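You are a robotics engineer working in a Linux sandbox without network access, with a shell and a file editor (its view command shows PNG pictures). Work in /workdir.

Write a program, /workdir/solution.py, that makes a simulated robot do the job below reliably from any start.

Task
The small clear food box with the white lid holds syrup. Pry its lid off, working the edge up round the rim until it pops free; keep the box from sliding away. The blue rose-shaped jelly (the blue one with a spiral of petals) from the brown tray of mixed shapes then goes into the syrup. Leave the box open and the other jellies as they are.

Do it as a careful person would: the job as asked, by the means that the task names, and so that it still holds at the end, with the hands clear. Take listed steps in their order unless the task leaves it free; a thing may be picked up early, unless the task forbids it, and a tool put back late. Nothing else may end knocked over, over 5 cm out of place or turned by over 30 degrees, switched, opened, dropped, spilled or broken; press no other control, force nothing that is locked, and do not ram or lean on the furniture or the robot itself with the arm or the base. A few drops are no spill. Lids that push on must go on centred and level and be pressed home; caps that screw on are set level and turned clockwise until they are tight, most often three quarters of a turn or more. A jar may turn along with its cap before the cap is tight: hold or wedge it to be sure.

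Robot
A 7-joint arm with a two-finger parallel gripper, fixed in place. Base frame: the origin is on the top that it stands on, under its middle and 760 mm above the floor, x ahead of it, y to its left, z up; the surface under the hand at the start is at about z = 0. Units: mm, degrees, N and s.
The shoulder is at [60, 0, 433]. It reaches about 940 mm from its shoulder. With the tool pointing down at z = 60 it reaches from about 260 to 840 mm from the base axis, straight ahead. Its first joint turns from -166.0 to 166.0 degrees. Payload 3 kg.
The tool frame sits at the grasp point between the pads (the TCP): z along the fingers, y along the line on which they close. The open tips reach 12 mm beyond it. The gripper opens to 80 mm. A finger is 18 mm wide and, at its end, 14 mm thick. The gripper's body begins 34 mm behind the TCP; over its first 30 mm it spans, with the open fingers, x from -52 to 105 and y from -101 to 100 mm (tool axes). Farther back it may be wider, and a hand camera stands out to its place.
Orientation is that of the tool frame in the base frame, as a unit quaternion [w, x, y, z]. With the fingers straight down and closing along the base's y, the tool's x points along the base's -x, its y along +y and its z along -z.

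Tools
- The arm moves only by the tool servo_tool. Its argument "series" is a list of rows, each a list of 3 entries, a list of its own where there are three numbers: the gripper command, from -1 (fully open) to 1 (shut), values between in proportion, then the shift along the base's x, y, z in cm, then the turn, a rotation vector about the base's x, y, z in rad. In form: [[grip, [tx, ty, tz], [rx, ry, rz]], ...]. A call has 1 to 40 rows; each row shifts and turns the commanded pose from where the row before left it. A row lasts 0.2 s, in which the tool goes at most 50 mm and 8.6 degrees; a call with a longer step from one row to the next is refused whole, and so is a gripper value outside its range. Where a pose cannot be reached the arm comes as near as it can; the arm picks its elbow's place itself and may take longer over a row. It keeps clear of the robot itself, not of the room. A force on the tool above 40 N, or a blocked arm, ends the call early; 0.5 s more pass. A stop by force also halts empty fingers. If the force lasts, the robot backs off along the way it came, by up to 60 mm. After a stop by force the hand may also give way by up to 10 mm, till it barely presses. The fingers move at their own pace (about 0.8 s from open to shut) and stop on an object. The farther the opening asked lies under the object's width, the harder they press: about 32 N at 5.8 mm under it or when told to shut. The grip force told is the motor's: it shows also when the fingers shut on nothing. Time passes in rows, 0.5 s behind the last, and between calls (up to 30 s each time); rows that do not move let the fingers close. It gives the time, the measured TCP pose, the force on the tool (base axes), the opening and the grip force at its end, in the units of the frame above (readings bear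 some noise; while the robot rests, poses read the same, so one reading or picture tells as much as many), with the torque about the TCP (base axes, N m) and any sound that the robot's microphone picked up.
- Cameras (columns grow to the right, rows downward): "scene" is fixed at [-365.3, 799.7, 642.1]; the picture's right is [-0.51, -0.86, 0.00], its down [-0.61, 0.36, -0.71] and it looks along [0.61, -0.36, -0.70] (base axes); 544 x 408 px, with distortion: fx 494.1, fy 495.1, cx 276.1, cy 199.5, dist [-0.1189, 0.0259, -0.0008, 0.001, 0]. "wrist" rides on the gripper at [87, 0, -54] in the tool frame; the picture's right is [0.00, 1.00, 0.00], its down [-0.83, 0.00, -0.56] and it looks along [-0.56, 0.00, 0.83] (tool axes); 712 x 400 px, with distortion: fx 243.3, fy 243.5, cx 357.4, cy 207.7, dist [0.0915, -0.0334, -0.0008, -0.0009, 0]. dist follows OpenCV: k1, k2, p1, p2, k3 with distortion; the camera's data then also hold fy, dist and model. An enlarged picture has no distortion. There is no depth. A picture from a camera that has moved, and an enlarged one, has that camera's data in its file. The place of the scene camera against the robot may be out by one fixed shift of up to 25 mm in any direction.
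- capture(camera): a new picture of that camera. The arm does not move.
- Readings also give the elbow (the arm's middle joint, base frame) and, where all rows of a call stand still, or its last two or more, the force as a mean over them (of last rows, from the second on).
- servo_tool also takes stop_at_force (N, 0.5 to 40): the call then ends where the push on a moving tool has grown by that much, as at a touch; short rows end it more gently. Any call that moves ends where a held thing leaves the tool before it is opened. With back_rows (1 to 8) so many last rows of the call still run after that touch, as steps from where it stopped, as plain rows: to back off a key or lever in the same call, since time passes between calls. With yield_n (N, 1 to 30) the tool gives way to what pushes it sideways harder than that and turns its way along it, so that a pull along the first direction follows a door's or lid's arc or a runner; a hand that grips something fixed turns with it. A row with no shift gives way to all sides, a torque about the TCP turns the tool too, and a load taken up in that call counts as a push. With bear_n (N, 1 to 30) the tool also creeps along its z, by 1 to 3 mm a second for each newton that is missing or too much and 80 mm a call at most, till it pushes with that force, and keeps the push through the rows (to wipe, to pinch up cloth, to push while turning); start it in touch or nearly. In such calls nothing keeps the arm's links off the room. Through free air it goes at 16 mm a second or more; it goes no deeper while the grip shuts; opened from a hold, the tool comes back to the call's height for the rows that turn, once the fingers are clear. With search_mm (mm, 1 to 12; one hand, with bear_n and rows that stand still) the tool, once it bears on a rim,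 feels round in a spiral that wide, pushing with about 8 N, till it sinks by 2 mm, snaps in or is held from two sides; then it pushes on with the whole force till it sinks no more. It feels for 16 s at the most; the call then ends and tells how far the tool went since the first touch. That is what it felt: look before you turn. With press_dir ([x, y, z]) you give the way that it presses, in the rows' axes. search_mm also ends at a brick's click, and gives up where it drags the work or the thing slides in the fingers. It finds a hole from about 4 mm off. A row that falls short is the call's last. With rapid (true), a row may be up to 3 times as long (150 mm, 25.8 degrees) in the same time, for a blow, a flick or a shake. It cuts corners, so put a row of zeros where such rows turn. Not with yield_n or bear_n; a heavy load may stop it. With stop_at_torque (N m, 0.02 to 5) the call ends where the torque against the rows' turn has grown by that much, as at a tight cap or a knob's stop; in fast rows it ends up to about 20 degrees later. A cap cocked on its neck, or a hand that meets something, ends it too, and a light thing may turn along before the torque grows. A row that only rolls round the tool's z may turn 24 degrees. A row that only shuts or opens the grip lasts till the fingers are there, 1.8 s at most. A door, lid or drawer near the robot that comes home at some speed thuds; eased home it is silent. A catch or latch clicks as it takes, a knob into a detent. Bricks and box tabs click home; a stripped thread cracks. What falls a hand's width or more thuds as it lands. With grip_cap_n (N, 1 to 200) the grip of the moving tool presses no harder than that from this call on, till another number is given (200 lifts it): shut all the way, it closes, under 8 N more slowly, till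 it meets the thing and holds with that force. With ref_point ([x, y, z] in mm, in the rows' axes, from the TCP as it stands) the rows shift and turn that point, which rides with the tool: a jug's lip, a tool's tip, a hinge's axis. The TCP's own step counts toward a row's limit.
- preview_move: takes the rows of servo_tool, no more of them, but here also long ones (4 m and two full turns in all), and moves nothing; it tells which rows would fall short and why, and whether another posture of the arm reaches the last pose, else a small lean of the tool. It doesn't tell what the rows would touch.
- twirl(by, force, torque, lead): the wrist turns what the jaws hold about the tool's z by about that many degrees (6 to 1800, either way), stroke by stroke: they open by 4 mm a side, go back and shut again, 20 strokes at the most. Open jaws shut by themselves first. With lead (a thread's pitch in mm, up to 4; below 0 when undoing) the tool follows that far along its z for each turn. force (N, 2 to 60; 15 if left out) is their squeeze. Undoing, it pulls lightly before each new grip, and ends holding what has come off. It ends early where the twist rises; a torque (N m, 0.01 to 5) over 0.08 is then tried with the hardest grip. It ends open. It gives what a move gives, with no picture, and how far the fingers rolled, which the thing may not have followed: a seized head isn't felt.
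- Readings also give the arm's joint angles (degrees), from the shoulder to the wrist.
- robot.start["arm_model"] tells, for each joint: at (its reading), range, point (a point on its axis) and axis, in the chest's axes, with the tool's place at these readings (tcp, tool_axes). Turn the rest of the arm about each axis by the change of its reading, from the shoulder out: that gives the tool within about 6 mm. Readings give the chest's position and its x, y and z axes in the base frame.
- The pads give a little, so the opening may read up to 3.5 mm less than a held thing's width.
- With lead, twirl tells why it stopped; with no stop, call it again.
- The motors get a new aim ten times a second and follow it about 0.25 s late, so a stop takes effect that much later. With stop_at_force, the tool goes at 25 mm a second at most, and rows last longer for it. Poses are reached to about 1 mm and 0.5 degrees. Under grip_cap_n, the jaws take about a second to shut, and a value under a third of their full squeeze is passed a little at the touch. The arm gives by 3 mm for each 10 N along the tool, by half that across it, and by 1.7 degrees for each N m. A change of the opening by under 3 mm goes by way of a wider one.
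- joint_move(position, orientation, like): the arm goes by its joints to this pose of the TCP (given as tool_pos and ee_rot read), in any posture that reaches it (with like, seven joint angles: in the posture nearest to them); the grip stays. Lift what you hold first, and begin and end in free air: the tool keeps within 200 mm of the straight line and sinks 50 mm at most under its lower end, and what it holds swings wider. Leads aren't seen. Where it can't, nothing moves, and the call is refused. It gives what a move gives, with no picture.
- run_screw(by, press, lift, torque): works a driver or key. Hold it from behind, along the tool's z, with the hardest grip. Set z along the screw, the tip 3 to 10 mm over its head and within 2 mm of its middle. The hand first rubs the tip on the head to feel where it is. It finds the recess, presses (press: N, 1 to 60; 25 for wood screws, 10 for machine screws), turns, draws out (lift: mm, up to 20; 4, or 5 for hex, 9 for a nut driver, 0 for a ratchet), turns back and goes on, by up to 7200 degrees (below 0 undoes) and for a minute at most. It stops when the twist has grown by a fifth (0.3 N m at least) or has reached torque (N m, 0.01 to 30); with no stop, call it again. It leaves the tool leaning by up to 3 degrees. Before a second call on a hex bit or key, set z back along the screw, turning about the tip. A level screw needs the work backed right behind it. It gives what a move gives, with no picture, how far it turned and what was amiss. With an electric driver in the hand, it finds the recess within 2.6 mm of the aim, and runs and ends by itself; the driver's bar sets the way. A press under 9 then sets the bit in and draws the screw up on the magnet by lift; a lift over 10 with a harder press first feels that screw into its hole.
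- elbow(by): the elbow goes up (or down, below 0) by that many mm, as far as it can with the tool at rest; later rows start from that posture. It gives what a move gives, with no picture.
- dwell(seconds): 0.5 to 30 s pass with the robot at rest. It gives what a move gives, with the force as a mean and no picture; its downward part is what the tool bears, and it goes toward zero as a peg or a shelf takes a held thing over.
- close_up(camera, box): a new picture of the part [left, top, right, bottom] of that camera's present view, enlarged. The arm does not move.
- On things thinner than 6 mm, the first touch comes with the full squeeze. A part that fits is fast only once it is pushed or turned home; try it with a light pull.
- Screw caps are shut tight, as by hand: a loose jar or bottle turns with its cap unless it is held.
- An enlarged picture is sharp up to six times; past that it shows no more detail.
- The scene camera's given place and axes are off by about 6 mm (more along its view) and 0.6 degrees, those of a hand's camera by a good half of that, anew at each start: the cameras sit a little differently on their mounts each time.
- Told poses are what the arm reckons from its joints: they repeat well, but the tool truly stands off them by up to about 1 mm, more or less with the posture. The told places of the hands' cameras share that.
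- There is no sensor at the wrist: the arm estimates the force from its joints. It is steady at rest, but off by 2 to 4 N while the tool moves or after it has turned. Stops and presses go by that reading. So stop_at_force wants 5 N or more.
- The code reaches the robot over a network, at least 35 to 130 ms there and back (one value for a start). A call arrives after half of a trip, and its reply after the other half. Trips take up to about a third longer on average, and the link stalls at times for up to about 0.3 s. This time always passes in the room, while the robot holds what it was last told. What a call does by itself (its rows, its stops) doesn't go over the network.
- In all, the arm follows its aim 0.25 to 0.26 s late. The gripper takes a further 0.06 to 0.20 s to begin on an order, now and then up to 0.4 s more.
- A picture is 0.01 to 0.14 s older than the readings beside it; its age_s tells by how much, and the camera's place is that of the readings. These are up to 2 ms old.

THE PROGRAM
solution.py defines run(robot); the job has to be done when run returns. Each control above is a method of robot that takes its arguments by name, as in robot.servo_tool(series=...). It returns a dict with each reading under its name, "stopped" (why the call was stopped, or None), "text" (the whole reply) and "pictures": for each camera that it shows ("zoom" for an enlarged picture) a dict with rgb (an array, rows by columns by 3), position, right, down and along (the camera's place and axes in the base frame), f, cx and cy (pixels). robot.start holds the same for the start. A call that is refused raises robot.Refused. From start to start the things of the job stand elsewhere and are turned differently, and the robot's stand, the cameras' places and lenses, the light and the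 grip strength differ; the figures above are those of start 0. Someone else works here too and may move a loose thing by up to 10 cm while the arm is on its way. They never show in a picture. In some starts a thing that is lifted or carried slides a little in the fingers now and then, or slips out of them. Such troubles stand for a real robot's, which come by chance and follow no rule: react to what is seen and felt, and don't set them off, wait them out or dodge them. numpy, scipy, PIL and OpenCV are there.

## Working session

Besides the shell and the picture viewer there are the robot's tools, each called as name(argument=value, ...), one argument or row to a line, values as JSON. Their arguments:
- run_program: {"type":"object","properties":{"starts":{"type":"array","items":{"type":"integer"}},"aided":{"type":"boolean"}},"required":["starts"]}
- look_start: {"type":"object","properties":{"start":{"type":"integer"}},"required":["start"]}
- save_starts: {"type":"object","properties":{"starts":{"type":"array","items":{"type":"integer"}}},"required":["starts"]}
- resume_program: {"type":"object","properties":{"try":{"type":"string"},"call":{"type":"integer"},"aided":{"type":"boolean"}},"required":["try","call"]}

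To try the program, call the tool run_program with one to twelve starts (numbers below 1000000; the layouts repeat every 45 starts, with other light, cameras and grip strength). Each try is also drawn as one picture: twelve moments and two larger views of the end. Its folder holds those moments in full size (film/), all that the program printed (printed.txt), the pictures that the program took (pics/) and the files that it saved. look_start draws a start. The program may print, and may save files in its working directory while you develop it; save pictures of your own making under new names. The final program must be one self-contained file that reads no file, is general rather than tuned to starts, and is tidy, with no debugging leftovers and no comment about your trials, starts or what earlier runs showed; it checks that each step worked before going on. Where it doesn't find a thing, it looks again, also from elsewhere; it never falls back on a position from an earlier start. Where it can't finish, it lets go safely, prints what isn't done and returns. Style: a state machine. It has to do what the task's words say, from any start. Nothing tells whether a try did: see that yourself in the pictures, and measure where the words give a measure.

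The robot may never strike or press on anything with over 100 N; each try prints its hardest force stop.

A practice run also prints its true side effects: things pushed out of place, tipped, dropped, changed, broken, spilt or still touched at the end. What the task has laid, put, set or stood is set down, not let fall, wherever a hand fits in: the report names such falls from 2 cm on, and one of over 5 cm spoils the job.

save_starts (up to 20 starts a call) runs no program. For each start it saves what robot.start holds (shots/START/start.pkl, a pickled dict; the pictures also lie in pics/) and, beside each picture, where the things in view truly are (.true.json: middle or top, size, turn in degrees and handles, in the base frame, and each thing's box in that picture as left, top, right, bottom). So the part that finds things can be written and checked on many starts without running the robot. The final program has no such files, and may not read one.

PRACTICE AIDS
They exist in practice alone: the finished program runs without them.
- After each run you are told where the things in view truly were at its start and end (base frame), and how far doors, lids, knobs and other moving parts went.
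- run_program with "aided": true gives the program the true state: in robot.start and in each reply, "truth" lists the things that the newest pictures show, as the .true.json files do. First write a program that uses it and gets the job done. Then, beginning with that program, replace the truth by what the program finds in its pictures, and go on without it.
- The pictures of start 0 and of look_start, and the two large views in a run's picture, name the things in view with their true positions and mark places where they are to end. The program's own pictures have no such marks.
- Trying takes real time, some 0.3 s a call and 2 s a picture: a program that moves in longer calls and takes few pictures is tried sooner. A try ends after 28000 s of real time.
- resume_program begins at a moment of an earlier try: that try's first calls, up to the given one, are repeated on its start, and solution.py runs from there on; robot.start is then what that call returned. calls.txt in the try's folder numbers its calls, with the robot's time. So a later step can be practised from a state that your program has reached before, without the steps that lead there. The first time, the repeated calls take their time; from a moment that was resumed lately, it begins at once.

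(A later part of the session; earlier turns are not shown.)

View /workdir/runs/027_start66/film.png

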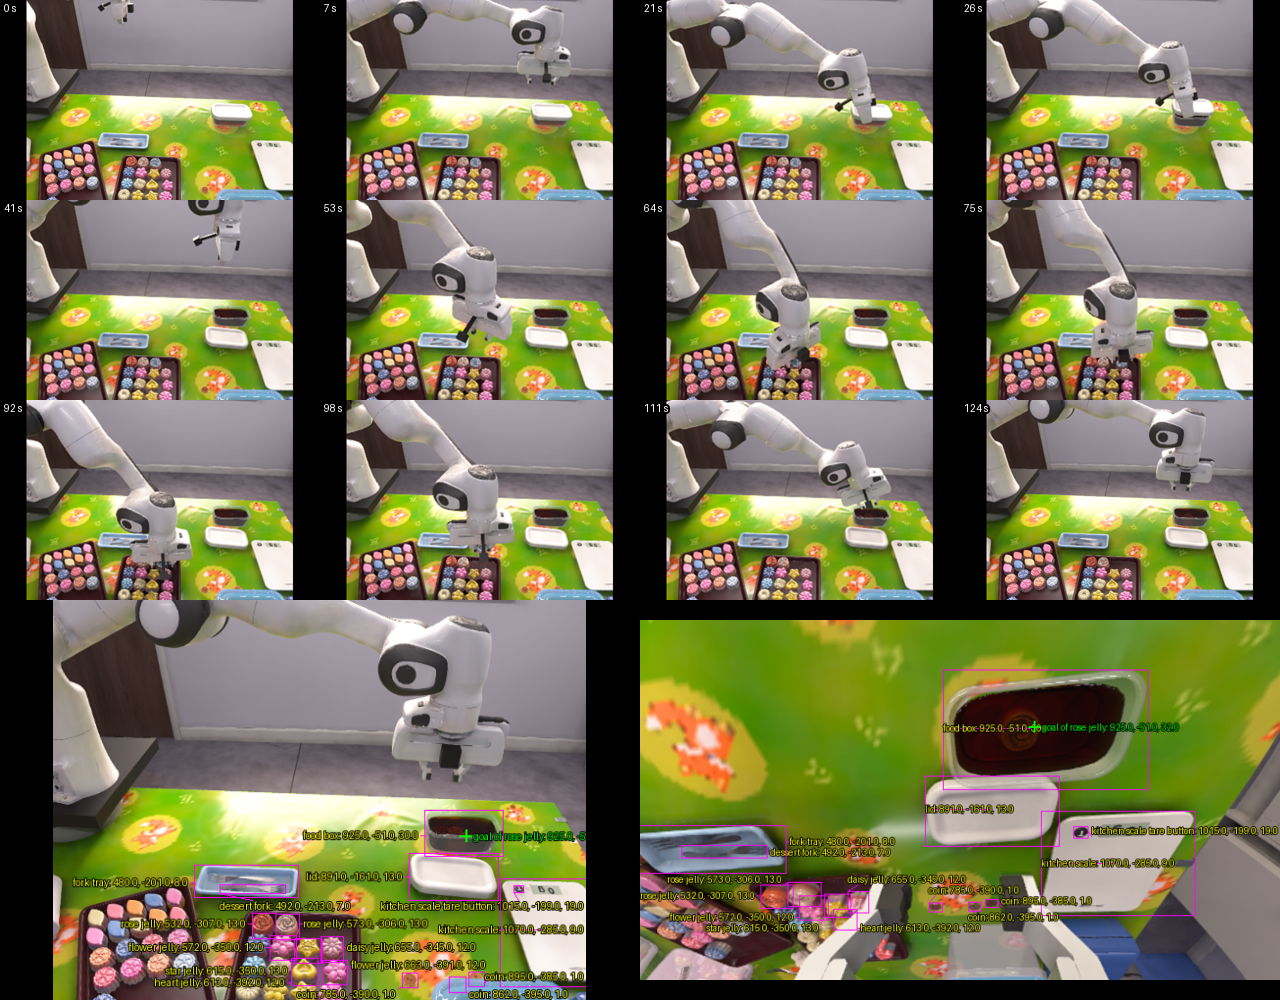

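```bash
cd /workdir && cat build.sh && wc -l src/*.py && cat src/a_head.py src/b_see.py
```

```text
cat src/a_head.py src/b_see.py src/c_jelly.py src/e_plan.py src/d_hand.py src/f_job.py "$@" > solution.py; python3 -m py_compile solution.py
   92 src/a_head.py
  185 src/b_see.py
  113 src/c_jelly.py
  211 src/d_hand.py
   82 src/e_plan.py
  430 src/f_job.py
 1113 total
"""Pry the lid off the syrup box and set the blue rose jelly into the syrup.

Lengths are in mm, angles in degrees and forces in N, all in the base frame.
"""
from collections import Counter
from dataclasses import dataclass, replace
from enum import Enum, auto

import cv2
import numpy as np
from scipy import ndimage
from scipy.spatial.transform import Rotation

UP = np.array([0.0, 0.0, 1.0])
LEVEL = (0.0, 0.0)

# The lid, as it sits on the box: a raised edge round a sunken middle, a skirt below.
LID_LENGTH, LID_WIDTH, LID_CORNER = 170.0, 98.0, 30.0
LID_TOP, LID_SHOULDER, LID_PANEL, LID_HEM = 68.0, 65.0, 64.0, 51.0
LID_EDGE = 11.0
FLAP_WIDTH, FLAP_FOOT = 58.0, 40.0

# The box and the surface of the syrup in it.
BOX_TOP, FOOT_LENGTH, FOOT_WIDTH = 61.0, 130.0, 60.0
SYRUP_LENGTH, SYRUP_WIDTH, SYRUP_TOP = 146.0, 73.0, 47.0

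# A jelly on its tray.
JELLY_RADIUS, JELLY_TAPER, JELLY_FACE, JELLY_TOP = 19.0, 1.5, 24.0, 27.0
TRAY_FLOOR, TRAY_RIM, TRAY_EDGE = 4.0, 17.0, 12.0

# The hand.
TIP = 12.0
FINGER_WIDTH, FINGER_THICKNESS = 19.0, 15.0
CAMERA_OUT = 87.0

# Heights of the tool.
LOOKOUT_HEIGHT, TRAVEL_HEIGHT, CARRY_HEIGHT, DIP_HEIGHT = 300.0, 140.0, 103.0, 32.0

# Openings of the fingers, and their squeeze on a jelly.
LID_FREE = 32.0
JELLY_HELD, JELLY_FREE, JELLY_CLEAR = 33.0, 44.0, 48.0
JELLY_SQUEEZE = 3.0


# ---------------------------------------------------------------- geometry

def heading(angle):
    """The level unit vector at this angle from the base's x axis."""
    return np.array([np.cos(np.radians(angle)), np.sin(np.radians(angle))])


def axes_at(angle):
    return np.array([heading(angle), heading(angle + 90)])


def angle_of(vector):
    return float(np.degrees(np.arctan2(vector[1], vector[0])))


def wrap(angle, period=360.0):
    return (angle + period / 2) % period - period / 2


def distance(a, b):
    return float(np.linalg.norm(np.asarray(a) - np.asarray(b)))


def at_height(xy, z):
    xy = np.asarray(xy, float)
    return np.concatenate([xy, np.broadcast_to(z, xy.shape[:-1])[..., None]], axis=-1)


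@dataclass
class Oblong:
    """Where the lid or the box stands; rise is how far it is above its usual height, slope points uphill."""
    centre: np.ndarray
    yaw: float
    rise: float = 0.0
    slope: tuple = LEVEL
    score: float = 0.0

    @property
    def axes(self):
        return axes_at(self.yaw)

    def point(self, along, across):
        return self.centre + np.array([along, across]) @ self.axes

    def covers(self, points, length, width):
        return np.all(np.abs((points - self.centre) @ self.axes.T) < [length / 2, width / 2], axis=-1)


# ------------------------------------------------------------------ seeing

class View:
    """One picture with its camera."""

    def __init__(self, picture):
        self.rgb = np.asarray(picture["rgb"], np.float32)
        self.eye = np.asarray(picture["position"], float)
        self.axes = np.array([picture[key] for key in ("right", "down", "along")], float)
        self.focal = np.array([picture["f"], picture.get("fy", picture["f"])])
        self.middle = np.array([picture["cx"], picture["cy"]])
        self.dist = picture.get("dist", np.zeros(5))
        self.size = np.array(self.rgb.shape[1::-1])

    def project(self, points):
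        """The pixels of these points, and which of them lie in the picture."""
        local = (points - self.eye) @ self.axes.T
        depth = np.maximum(local[..., 2], 1.0)
        x, y = local[..., 0] / depth, local[..., 1] / depth
        k1, k2, p1, p2, k3 = self.dist
        r2 = x * x + y * y
        gain = 1 + r2 * (k1 + r2 * (k2 + r2 * k3))
        bent = np.stack([x * gain + 2 * p1 * x * y + p2 * (r2 + 2 * x * x),
                         y * gain + p1 * (r2 + 2 * y * y) + 2 * p2 * x * y], axis=-1)
        pixels = bent * self.focal + self.middle
        in_lens = r2 < 1.3 * np.sum((np.maximum(self.middle, self.size - self.middle) / self.focal) ** 2)
        seen = in_lens & (depth > 1) & np.all((pixels >= 0) & (pixels <= self.size - 1), axis=-1)
        return pixels, seen

    def sample(self, points):
        """The colours at a two-dimensional array of points; black where they are out of view."""
        pixels, seen = self.project(points)
        pixels = np.where(seen[..., None], pixels, -9).astype(np.float32)
        return cv2.remap(self.rgb, pixels, None, cv2.INTER_LINEAR), seen

    def pixel_size(self, point):
        return distance(point, self.eye) / self.focal[0]


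class Grid:
    """A square patch of the table, as seen from straight above."""

    def __init__(self, centre, half, cell):
        steps = np.arange(-round(half / cell), round(half / cell) + 1) * cell
        self.cell = cell
        self.offsets = np.stack(np.meshgrid(steps, steps), axis=-1)
        self.xy = self.offsets + centre

    def paint(self, view, z):
        return view.sample(at_height(self.xy, z))

    def place(self, column_row):
        return self.xy[0, 0] + np.asarray(column_row) * self.cell

    def read(self, image, xy):
        cells = (np.asarray(xy) - self.xy[0, 0]) / self.cell
        return ndimage.map_coordinates(image, [cells[..., 1], cells[..., 0]], order=1)

    def disc(self, diameter):
        size = int(diameter / self.cell) | 1
        return cv2.getStructuringElement(cv2.MORPH_ELLIPSE, (size, size))

    def opened(self, mask, diameter):
        return cv2.morphologyEx(mask.astype(np.uint8), cv2.MORPH_OPEN, self.disc(diameter))

    def closed(self, mask, diameter):
        return cv2.morphologyEx(mask.astype(np.uint8), cv2.MORPH_CLOSE, self.disc(diameter))

    def share(self, mask, diameter):
        """The share of the mask in a disc round each cell."""
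        return local_mean(mask, self.disc(diameter))

    def room(self, blocked):
        """The distance to the nearest blocked cell; negative inside what is blocked."""
        blocked = blocked.astype(np.uint8)
        outside = cv2.distanceTransform(1 - blocked, cv2.DIST_L2, 5)
        inside = cv2.distanceTransform(blocked, cv2.DIST_L2, 5)
        return np.clip(outside - inside, -1e4, 1e4) * self.cell

    def oblongs(self, mask, least_area):
        """Each patch of the mask as (pose, length, width, share of its rectangle it fills)."""
        contours, _ = cv2.findContours(mask, cv2.RETR_LIST, cv2.CHAIN_APPROX_SIMPLE)
        for contour in contours:
            area = -cv2.contourArea(contour, oriented=True)
            if area * self.cell ** 2 < least_area:
                continue
            middle, (length, width), yaw = cv2.minAreaRect(contour)
            if length < width:
                length, width, yaw = width, length, yaw + 90
            yield (Oblong(self.place(middle), yaw), (length + 1) * self.cell,
                   (width + 1) * self.cell, area / (length * width))


def local_mean(image, window, weights=1.0):
    return cv2.filter2D(image.astype(np.float32), -1, window * weights / window.sum(), borderType=cv2.BORDER_CONSTANT)


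def whole_table():
    return Grid(np.array([300.0, 0.0]), 1050, 3.0)


def lid_outline():
    """Points round the lid in its own axes, and their outward normals."""
    a, b = LID_LENGTH / 2 - LID_CORNER, LID_WIDTH / 2 - LID_CORNER
    corners = np.array([[a, b], [-a, b], [-a, -b], [a, -b], [a, b]])
    cores, normals = [], []
    for side in range(4):
        for angle in np.linspace(0, 90, 9, endpoint=False):
            cores.append(corners[side])
            normals.append(heading(90 * side + angle))
        count = int(distance(corners[side], corners[side + 1]) / 5)
        cores.extend(np.linspace(corners[side], corners[side + 1], count, endpoint=False))
        normals.extend([heading(90 * side + 90)] * count)
    return np.array(cores) + LID_CORNER * np.array(normals), np.array(normals)


def lid_edges(view, lid, span):
    """Search across the lid's outline, this far to either side, for where the white ends.

    Gives how far out each edge was found, how a change of the lid's pose would move it,
    and how many edges there ought to be.
    """
    local, local_normals = lid_outline()
    arms, normals = local @ lid.axes, local_normals @ lid.axes
    slant = np.sum((lid.centre + arms - view.eye[:2]) * normals, axis=1)
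    shows_skirt = slant < (view.eye[2] - LID_TOP) * normals @ lid.slope
    levels = np.where(shows_skirt, LID_HEM, LID_SHOULDER)
    heights = levels + lid.rise + arms @ lid.slope
    points = lid.centre + arms - np.outer(levels - LID_SHOULDER + arms @ lid.slope / 2, lid.slope)
    pixel = view.pixel_size(at_height(lid.centre, LID_TOP))
    shifts = np.arange(-span - pixel, span + pixel, 0.5)
    colours, seen = view.sample(at_height(points[:, None] + shifts[:, None] * normals[:, None], heights[:, None]))
    fall = -ndimage.gaussian_filter1d(np.sqrt(colours.min(axis=2)), max(1.0, 1.4 * pixel), axis=1, order=1)
    searched = seen.all(axis=1) & ~(shows_skirt & (np.abs(local[:, 1]) < FLAP_WIDTH / 2))
    found = searched & (fall.max(axis=1) * max(pixel, 0.7) > 0.15)
    parallax = (slant / (view.eye[2] - heights))[:, None]
    turning = np.radians(arms[:, 0] * normals[:, 1] - arms[:, 1] * normals[:, 0])
    effects = np.column_stack([normals, turning, parallax, parallax * arms / 100])
    return shifts[fall.argmax(axis=1)][found], effects[found], max(searched.sum(), 0.7 * len(local))


def fit_lid(view, guess, askew=False):
    """Pull the lid's outline onto the edges in the picture; score is the share that fits."""
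    lid, free = guess, np.array([1, 1, 1, 1, askew, askew])
    tolerance = max(1.5, 1.3 * view.pixel_size(at_height(lid.centre, LID_TOP)))
    for span in (16, 12, 8, 6, 5, 5):
        misses, effects, expected = lid_edges(view, lid, span)
        if len(misses) < 20:
            return replace(lid, score=0.0)
        effects, change = effects * free, np.zeros(6)
        for _ in range(6):
            weighted = effects.T / (1 + ((misses - effects @ change) / max(tolerance, span / 4)) ** 2) ** 2
            change = np.linalg.solve(weighted @ effects + 0.05 * np.eye(6), weighted @ misses)
        lid = Oblong(lid.centre + change[:2], lid.yaw + change[2], lid.rise + change[3], lid.slope + change[4:] / 100)
    fitting = np.sum(np.abs(misses - effects @ change) < tolerance) / expected
    face = lid.centre + (np.linspace(0.1, 0.8, 6)[:, None, None] * lid_outline()[0]) @ lid.axes
    colours, seen = view.sample(at_height(face, LID_PANEL + lid.rise))
    white = (colours.min(axis=2) > 0.7 * colours.max(axis=2)) & (colours.min(axis=2) > 70)
    return replace(lid, score=fitting * white.sum() / max(seen.sum(), 1))


def find_lids(view, grid, askew=False):
    """All that looks like the lid in this part of the table, the best first."""
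    colours, _ = grid.paint(view, LID_SHOULDER)
    whiteness = colours.min(axis=2)
    pale = whiteness > 0.72 * colours.max(axis=2)
    lids = []
    for level in range(80, 250, 15):
        mask = grid.opened(pale & (whiteness > level), 15)
        for guess, length, width, fill in grid.oblongs(mask, 5000):
            known = any(distance(guess.centre, lid.centre) < 30 and lid.score > 0.8 for lid in lids)
            if 115 < length < 220 and 60 < width < 150 and fill > 0.7 and not known:
                lids.append(fit_lid(view, guess, askew))
    return best_apart([lid for lid in lids if lid.score > 0.4], 60)


def best_apart(finds, spacing):
    """The finds by falling score, without those that lie close to a better one."""
    kept = []
    for find in sorted(finds, key=lambda find: -find.score):
        if all(distance(find.centre, other.centre) > spacing for other in kept):
            kept.append(find)
    return kept
```

```bash
cd /workdir && cat src/c_jelly.py src/e_plan.py
```

```text
def find_syrup(view, grid):
    """The open box, known by the dark red surface of its syrup; None if it is not in view."""
    colours, seen = grid.paint(view, SYRUP_TOP)
    red, green, blue = np.moveaxis(cv2.GaussianBlur(colours, None, 1.0), -1, 0)
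    finds = []
    for redness in (1.15, 1.3, 1.5, 1.8):
        for level in (60, 90, 130):
            syrup = seen & (red > redness * np.maximum(green, blue)) & (red < level)
            for box, length, width, fill in grid.oblongs(grid.opened(grid.closed(syrup, 9), 9), 4000):
                box.score = fill - abs(length / SYRUP_LENGTH - 1) - abs(width / SYRUP_WIDTH - 1)
                finds.append(box)
    return max((box for box in finds if box.score > 0.55), key=lambda box: box.score, default=None)


def cloth_map(grid, paintings):
    """Where at least one painting shows the bare cloth: green, with a yellow and orange print."""
    cloth = np.zeros(grid.xy.shape[:2], bool)
    for colours in paintings:
        red, green, blue = np.moveaxis(cv2.GaussianBlur(colours, None, 1.0), -1, 0)
        coloured = green - blue > 0.13 * np.maximum(red, green) + 3
        plain = grid.opened(coloured & (green > 1.08 * red), 6) > 0
        cloth |= ndimage.binary_propagation(plain, mask=grid.opened(coloured, 4) > 0)
    return grid.closed(cloth, 30) > 0


def crowding(view, grid):
    """High where pink, blue and yellow jellies crowd on a dark tray."""
    colours, seen = grid.paint(view, JELLY_FACE)
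    red, green, blue = np.moveaxis(colours, -1, 0)
    kinds = [(red > 1.3 * green) & (blue > green) & (red > 110),
             (blue > 1.15 * red) & (green > red) & (blue > 90),
             (green > 1.5 * blue) & (red > green) & (red < 1.5 * green) & (red > 90),
             seen & (red > green) & (colours.max(axis=2) < 100)]
    return np.prod([np.clip(grid.share(kind, 150), 0, 0.2) for kind in kinds], axis=0) ** 0.25


def jelly_places(views, grid):
    """Places on the trays of jellies, the most mixed first."""
    score = np.max([crowding(view, grid) for view in views], axis=0)
    step = round(30 / grid.cell)
    places, score = grid.xy[::step, ::step].reshape(-1, 2), score[::step, ::step].ravel()
    return [places[i] for i in np.argsort(-score) if score[i] > 0.045]


def spiral_map(grid, colours):
    """High where ridges run round a cell on all sides, as on a rose; low on any other shape."""
    shade = np.sqrt(colours.mean(axis=2))
    ridges = shade - ndimage.gaussian_filter(shade, 2 / grid.cell)
    slope = (ndimage.gaussian_filter(ridges, 0.6 / grid.cell, order=(0, 1))
             + 1j * ndimage.gaussian_filter(ridges, 0.6 / grid.cell, order=(1, 0)))
    strength, direction = np.abs(slope) / grid.cell, np.angle(slope)
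    around = Grid(0, JELLY_RADIUS, grid.cell).offsets @ [1, 1j]
    radius, bearing = np.abs(around), np.angle(around)
    ring = (radius > 4) & (radius < JELLY_RADIUS - 2)
    parts = [ring & (np.cos(bearing - side * np.pi / 2) > np.sqrt(0.5)) for side in range(4)]
    scores = []
    for part in parts + [ring & (radius < 9)]:
        circling = sum(local_mean(strength * wave(2 * direction), part, wave(2 * bearing))
                       for wave in (np.cos, np.sin))
        scores.append(circling / (local_mean(strength, part) + 0.06))
    return (np.min(scores, axis=0) + np.mean(scores, axis=0)) / 2


def blueness(view, xy):
    red, _, blue = Grid(xy, 11, 1.0).paint(view, JELLY_FACE)[0].mean(axis=(0, 1))
    return (blue - red) / (blue + red + 1)


def find_blue_rose(view, grid, least_spiral=0.5):
    """The middle of the blue jelly with a spiral of petals; None if it is not in view."""
    spiral = spiral_map(grid, grid.paint(view, JELLY_FACE)[0])
    roses = grid.xy[(spiral > least_spiral) & (spiral == cv2.dilate(spiral, grid.disc(25)))]
    blue_roses = [xy for xy in roses if blueness(view, xy) > 0]
    return max(blue_roses, key=lambda xy: blueness(view, xy), default=None)


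def rose_in_syrup(view, box):
    """Whether the rose shows through the syrup: by its spiral or, tipped over, by its pale layers."""
    grid = Grid(box.centre, SYRUP_LENGTH / 2 + JELLY_RADIUS, 0.5)
    colours, _ = grid.paint(view, SYRUP_TOP)
    inside = box.covers(grid.xy, SYRUP_LENGTH - 40, SYRUP_WIDTH - 32)
    amber = colours[..., 1] - colours[..., 2]
    layers = grid.share(amber > np.median(amber[inside]) + 13, 28)
    return spiral_map(grid, colours)[inside].max() > 0.47 or layers[inside].max() > 0.7


def new_and_pale(before, after, grid, z, brightness):
    """Where the later of two pictures from one place shows something new that is neither dark nor green."""
    (old, seen), (new, _) = grid.paint(before, z), grid.paint(after, z)
    old, new = cv2.GaussianBlur(old, None, 1.0), cv2.GaussianBlur(new, None, 1.0)
    slack = grid.disc(8)
    change = np.maximum(new - cv2.dilate(old, slack), cv2.erode(old, slack) - new).max(axis=2)
    red, green, blue = np.moveaxis(new, -1, 0)
    return seen & (change > 12) & (new.max(axis=2) > 0.65 * brightness) & (green < 0.58 * (red + blue))


def find_fallen_jelly(befores, afters, grid, old_place, box):
    """Where, outside the box, something of a jelly's size has come to lie; None if nowhere.

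    It must show as new from two places, and lies where their lines of sight cross.
    """
    brightness = Grid(old_place, 11, 1.0).paint(befores[0], JELLY_FACE)[0].max(axis=2).mean()
    outside = ~box.covers(grid.xy, SYRUP_LENGTH + 16, SYRUP_WIDTH + 16)
    best, middle = 0.12, None
    for z in range(12, 50, 4):
        changes = [new_and_pale(*pair, grid, z, brightness) & outside for pair in zip(befores, afters)]
        score = np.prod([grid.share(grid.closed(change, 10), 2 * JELLY_RADIUS + 8) for change in changes], axis=0)
        score -= 2 * np.prod([grid.share(change, 4 * JELLY_RADIUS) for change in changes], axis=0)
        if score.max() > best:
            best, middle = score.max(), grid.xy.reshape(-1, 2)[score.argmax()]
    return middle


# ---------------------------------------------------------------- planning

def lid_rests(box, views, gap):
    """Places on bare cloth for the lid, at least this gap from the box; the best first."""
    grid = Grid(box.centre, 360, 2.0)
    room = grid.room(~cloth_map(grid, [grid.paint(view, 0.0)[0] for view in views]))
    outline, _ = lid_outline()
    cover = np.vstack([scale * outline for scale in (1.0, 0.65, 0.3)]) @ box.axes
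    shifts = Grid(0, 230, 5.0).offsets.reshape(-1, 2)
    shifts = shifts[np.any(np.abs(shifts) >= [LID_LENGTH + 18 + gap, LID_WIDTH + gap], axis=1)]
    centres = box.centre + shifts @ box.axes
    margins = grid.read(room, centres[:, None] + cover).min(axis=1)
    scores = np.minimum(margins, 25) - 0.15 * np.linalg.norm(shifts, axis=1)
    return [Oblong(centres[i], box.yaw, score=scores[i]) for i in np.argsort(-scores) if margins[i] > 5]


class Surroundings:
    """The room for the fingers round the rose; places count from the rose's middle."""

    def __init__(self, views, centres, box):
        self.grid = grid = Grid(0, 80, 1.0)
        sightings = list(zip(views, centres))
        tops = [Grid(centre, 80, 1.0).paint(view, JELLY_FACE) for view, centre in sightings]
        cloth = cloth_map(grid, [Grid(centre, 80, 1.0).paint(view, TRAY_RIM)[0] for view, centre in sightings])
        reach = np.linalg.norm(grid.offsets, axis=-1)
        others = ~cloth & (reach > JELLY_RADIUS + 2)
        tall = others.copy()
        for colours, seen in tops:
            brightness = cv2.GaussianBlur(colours.max(axis=2), None, 1.0)
            tall &= ~seen | (brightness > 0.62 * brightness[reach < JELLY_RADIUS].mean())
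        tall = grid.opened(grid.closed(tall, 3), 5) > 0
        tall |= box.covers(grid.offsets + np.mean(centres, axis=0), LID_LENGTH, LID_WIDTH)
        rim = grid.opened(others & (grid.room(cloth) < TRAY_EDGE), 9) > 0
        self.above_rim = grid.room(tall)
        self.below_rim = np.minimum(self.above_rim - JELLY_TAPER, grid.room(rim))

    def clearance(self, room, places, facing, opening):
        """The least room round the two fingertips, with the tool at each of these places."""
        across = opening / 2 + np.linspace(0, FINGER_THICKNESS, 5)
        tips = [(x, y) for x in np.linspace(-0.5, 0.5, 6) * FINGER_WIDTH for y in (*across, *-across)]
        return self.grid.read(room, np.asarray(places)[..., None, :] + tips @ axes_at(facing)).min(axis=-1)

    def best_facing(self, room, opening, place=(0.0, 0.0), facings=range(180)):
        """The facing that leaves the fingers most room, and that room."""
        clearances = [self.clearance(room, place, facing, opening) for facing in facings]
        return facings[int(np.argmax(clearances))], max(clearances)

    def deep_grip(self):
        """The facing and the opening for a grip low on the rose.

        It is wide where there is room, and where the rose lies on top of what surrounds it.
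        """
        grips = [(*self.best_facing(self.below_rim, JELLY_CLEAR + spare), JELLY_CLEAR + spare) for spare in (16, 8, 0)]
        fallback = grips[0] if grips[-1][1] < -10 else grips[-1]
        facing, _, opening = next((grip for grip in grips if grip[1] > 4), fallback)
        return facing, opening

    def calls_for_a_slide(self):
        """Whether a deep grip has no room here, while a shallow one can bring the rose to where it has."""
        return (self.best_facing(self.below_rim, JELLY_CLEAR)[1] < -0.5
                and self.best_facing(self.above_rim, JELLY_FREE)[1] > -3 and self.roomier_place()[1] > 0)

    def roomier_place(self):
        """The nearest place with room for a deep grip that the rose can slide to, and that room."""
        places = Grid(0, 30, 1.0).offsets.reshape(-1, 2)
        on_the_way = self.grid.read(self.below_rim, np.linspace(0, 1, 5)[:, None, None] * places)
        places = places[on_the_way.min(axis=0) >= np.minimum(on_the_way[0], JELLY_RADIUS + 3) - 1]
        clearances = np.max([self.clearance(self.below_rim, places, facing, JELLY_CLEAR)
                             for facing in range(0, 180, 5)], axis=0)
        elbow_room = np.minimum(self.grid.read(self.below_rim, places), JELLY_RADIUS + 4)
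        best = np.argmax(np.minimum(clearances, 5) + 0.5 * elbow_room - 0.1 * np.linalg.norm(places, axis=1))
        return places[best], clearances[best]

    def slide_path(self, place):
        """Pairs of place and facing for a shallow grip that slides the rose there."""
        path = [(np.zeros(2), self.best_facing(self.above_rim, JELLY_FREE)[0])]
        for step in np.linspace(0, place, 4)[1:]:
            near = range(path[-1][1] - 15, path[-1][1] + 16)
            path.append((step, self.best_facing(self.above_rim, JELLY_CLEAR - 8, step, near)[0]))
        return path
```

```bash
cd /workdir && cat src/d_hand.py
```

```text
# ------------------------------------------------------------------ moving

class Blocked(Exception):
    """A move through free air did not arrive."""


class Hand:
    """Moves the tool, whose pose is kept as position, facing and lean.

    facing is the heading of the tool's camera side, counted on past a full turn as the wrist
    winds up. lean is a level rotation vector that tips the tool away from straight down.
    """

    WRIST_REACH, WRIST_BACK, WRIST_SIDE = 715.0, 207.0, 88.0
    LEAST_TWIST, MOST_TWIST, MOST_LEAN = -105.0, 185.0, 35
    OVER_THE_SHOULDER = ([64, -85, 49, 115, 39, 118, 49],
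                         [82, -73, 5, 114, 13, 131, 2],
                         [81, -28, -5, 121, 1, 101, 18])
    STILL = (0.0, 0.0, 0.0)

    def __init__(self, robot):
        self.robot = robot
        self.reading = robot.start
        self.sounds = []
        self.opening = 80.0
        self.camera_error = np.zeros(2)
        self.shoulder = np.add(robot.start["chest position"], robot.start["arm_model"]["point"][0])
        self.adopt_measured_pose()

    @property
    def measured(self):
        return np.array(self.reading["tool_pos"], float)

    @property
    def width(self):
        return self.reading["gripper_width"]

    @staticmethod
    def attitude(facing, lean):
        down = Rotation.from_euler("xz", [180, facing], degrees=True)
        return Rotation.from_rotvec([*lean, 0], degrees=True) * down

    def adopt_measured_pose(self):
        w, x, y, z = self.reading["ee_rot"]
        tool = Rotation.from_quat([x, y, z, w])
        tip, _ = Rotation.align_vectors([tool.apply(UP)], [-UP])
        self.position = self.measured
        self.lean = tip.as_rotvec(degrees=True)[:2]
        wound = self.inward(self.position) - self.reading["joint angles"][6]
        self.facing = wound + wrap(angle_of((tip.inv() * tool).apply([1, 0, 0])) - wound)

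    def inward(self, position):
        """The facing that puts the camera on the robot's side, with the wrist not twisted."""
        return angle_of(position[:2] - self.shoulder[:2]) + 180

    def facings(self, position, facing, period=180.0):
        """The facings that repeat with this period and that the wrist allows, the least twisted first."""
        inward = self.inward(position)
        twists = sorted(wrap(facing - inward, period) + period * np.arange(-1, 2), key=abs)
        return [inward + twist for twist in twists if self.LEAST_TWIST <= twist <= self.MOST_TWIST]

    def nearest_facings(self, position, facing):
        return sorted(self.facings(position, facing), key=lambda option: abs(option - self.facing))

    def reaches(self, position, angle):
        """Whether the arm gets there with the fingers leaning outward by this angle."""
        cos, sin = heading(angle)
        out = distance(position[:2], self.shoulder[:2]) - self.WRIST_BACK * sin - self.WRIST_SIDE * cos
        up = position[2] - self.shoulder[2] + self.WRIST_BACK * cos - self.WRIST_SIDE * sin
        return np.hypot(out, up) <= self.WRIST_REACH

    def least_lean(self, position):
        return next((angle for angle in range(self.MOST_LEAN) if self.reaches(position, angle)), self.MOST_LEAN)

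    def outward(self, position, angle):
        return angle * heading(self.inward(position) + 90)

    def call(self, control, **arguments):
        reply = getattr(self.robot, control)(**arguments)
        for line in reply["text"].splitlines():
            if line.startswith("heard"):
                self.sounds += line.replace(",", " ").split()[1:]
        if "tool_pos" in reply:
            self.reading = reply
        return reply

    def run(self, rows, **options):
        """Run the rows; tell whether they ran to their end."""
        return not any(self.call("servo_tool", series=rows[first:first + 40], **options)["stopped"]
                       for first in range(0, len(rows), 40))

    def row(self, shift=STILL, turn=STILL):
        return [1 - self.opening / 40, [float(v) / 10 for v in shift], [float(v) for v in turn]]

    def move(self, position, facing=None, lean=None, speed=150.0, **options):
        """Go straight to this pose; tell whether the tool got there."""
        start = np.array([*self.position, self.facing, *self.lean])
        end = np.array([*position, self.facing if facing is None else facing,
                        *(self.lean if lean is None else lean)])
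        count = int(max(distance(start[:3], end[:3]) / (0.2 * speed), distance(start[3:], end[3:]) / 7.5)) + 1
        poses = np.linspace(start, end, count + 1)
        attitudes = [self.attitude(pose[3], pose[4:]) for pose in poses]
        rows = [self.row(poses[i + 1, :3] - poses[i, :3], (attitudes[i + 1] * attitudes[i].inv()).as_rotvec())
                for i in range(count)]
        if self.run(rows, **options) and distance(self.measured, position) < 5:
            self.position, self.facing, self.lean = end[:3], end[3], end[4:]
            return True
        self.adopt_measured_pose()
        return False

    def fly(self, position, facing=None, lean=None, speed=150.0):
        """Go straight through free air."""
        if not self.move(position, facing, lean, speed):
            raise Blocked(self.reading["stopped"] or "the arm fell short of its aim")

    def hover(self, position, facing, lean):
        """Fly to this pose, then take up what the arm has missed it by."""
        self.fly(position, facing, lean)
        self.position = self.measured
        self.fly(position)

    def rise(self, z, speed=80.0):
        if self.position[2] < z - 2:
            self.fly(at_height(self.position[:2], z), speed=speed)

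    def lower(self, z, expected, speed=10.0):
        """Go down to z or to a touch; one that comes above the expected height is felt for again."""
        aim = at_height(self.position[:2], z), self.facing, self.lean
        last = np.inf
        while not self.move(*aim, speed=speed, stop_at_force=5) and expected < self.measured[2] < last - 2:
            last = self.measured[2]
        return self.measured[2]

    def posture_pose(self, angles):
        """Where these joint angles put the tool."""
        model = self.robot.start["arm_model"]
        turn, shift = Rotation.identity(), np.array(self.robot.start["chest position"], float)
        for angle, at, point, axis in zip(angles, model["at"], model["point"], model["axis"]):
            joint = Rotation.from_rotvec((angle - at) * np.array(axis), degrees=True)
            turn, shift = turn * joint, shift + turn.apply(point - joint.apply(point))
        return shift + turn.apply(model["tcp"]), turn * Rotation.from_matrix(np.transpose(model["tool_axes"]))

    def move_joints(self, position, attitude, like):
        x, y, z, w = attitude.as_quat().tolist()
        self.call("joint_move", position=position.tolist(), orientation=[w, x, y, z], like=like)
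        self.adopt_measured_pose()
        if self.reading["stopped"]:
            raise Blocked(self.reading["stopped"])

    def swing(self, position, facing):
        """Go by the joints to a pose high over the table, ending with the elbow up.

        An arm that lies behind the robot's mast has no direct way there, and is brought
        forward over its shoulder first.
        """
        inward = self.inward(position)
        elbow_up = [inward - 180, 25.0, 0.0, 105.0, 0.0, 50.0, float(inward - facing)]
        aim = position, self.attitude(facing, LEVEL), elbow_up
        try:
            self.move_joints(*aim)
        except self.robot.Refused:
            for angles in self.OVER_THE_SHOULDER:
                self.move_joints(*self.posture_pose(angles), angles)
            self.move_joints(*aim)

    def grip(self, opening, force=200):
        self.opening = opening
        if not self.run([self.row()] * 3, grip_cap_n=force):
            self.adopt_measured_pose()

    def first_views(self):
        return [View(picture) for picture in self.robot.start["pictures"].values()]

    def look(self):
        return self.corrected(View(self.call("capture", camera="wrist")["pictures"]["wrist"]))

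    def look_at_scene(self):
        return View(self.call("capture", camera="scene")["pictures"]["scene"])

    def look_down(self, xy, z, facing, stand_off=57.0, speed=150.0):
        """Hold the tool upright at height z, the camera a little to the side of xy, and look."""
        position = at_height(xy + (stand_off - CAMERA_OUT) * heading(facing), z)
        while not self.reaches(position, 0):
            position[:2] += 5 * heading(self.inward(position))
        self.rise(min(z, TRAVEL_HEIGHT))
        if z >= LOOKOUT_HEIGHT:
            self.rise(LOOKOUT_HEIGHT - 80, speed)
            self.swing(position, facing)
        else:
            self.fly(position, facing, LEVEL, speed)
        return self.look()

    def look_closer(self, view, point, radius):
        """An enlarged picture round this point of the wrist camera's present view."""
        rim = point + radius * at_height([heading(a) for a in range(0, 360, 30)], 0.0)
        pixels, _ = view.project(rim)
        low = np.clip(pixels.min(axis=0), 0, view.size - 21)
        high = np.clip(pixels.max(axis=0), low + 20, view.size - 1)
        reply = self.call("close_up", camera="wrist", box=[int(v) for v in (*low, *high)])
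        return self.corrected(View(reply["pictures"]["zoom"]))

    def corrected(self, view):
        view.eye = view.eye - at_height(self.camera_error @ axes_at(self.facing), 0.0)
        return view

    def reconcile(self, earlier, now):
        """The true place of what was seen from two opposite facings; half their gap is the camera's error."""
        self.camera_error += axes_at(self.facing) @ (now - earlier) / 2
        return (earlier + now) / 2
```

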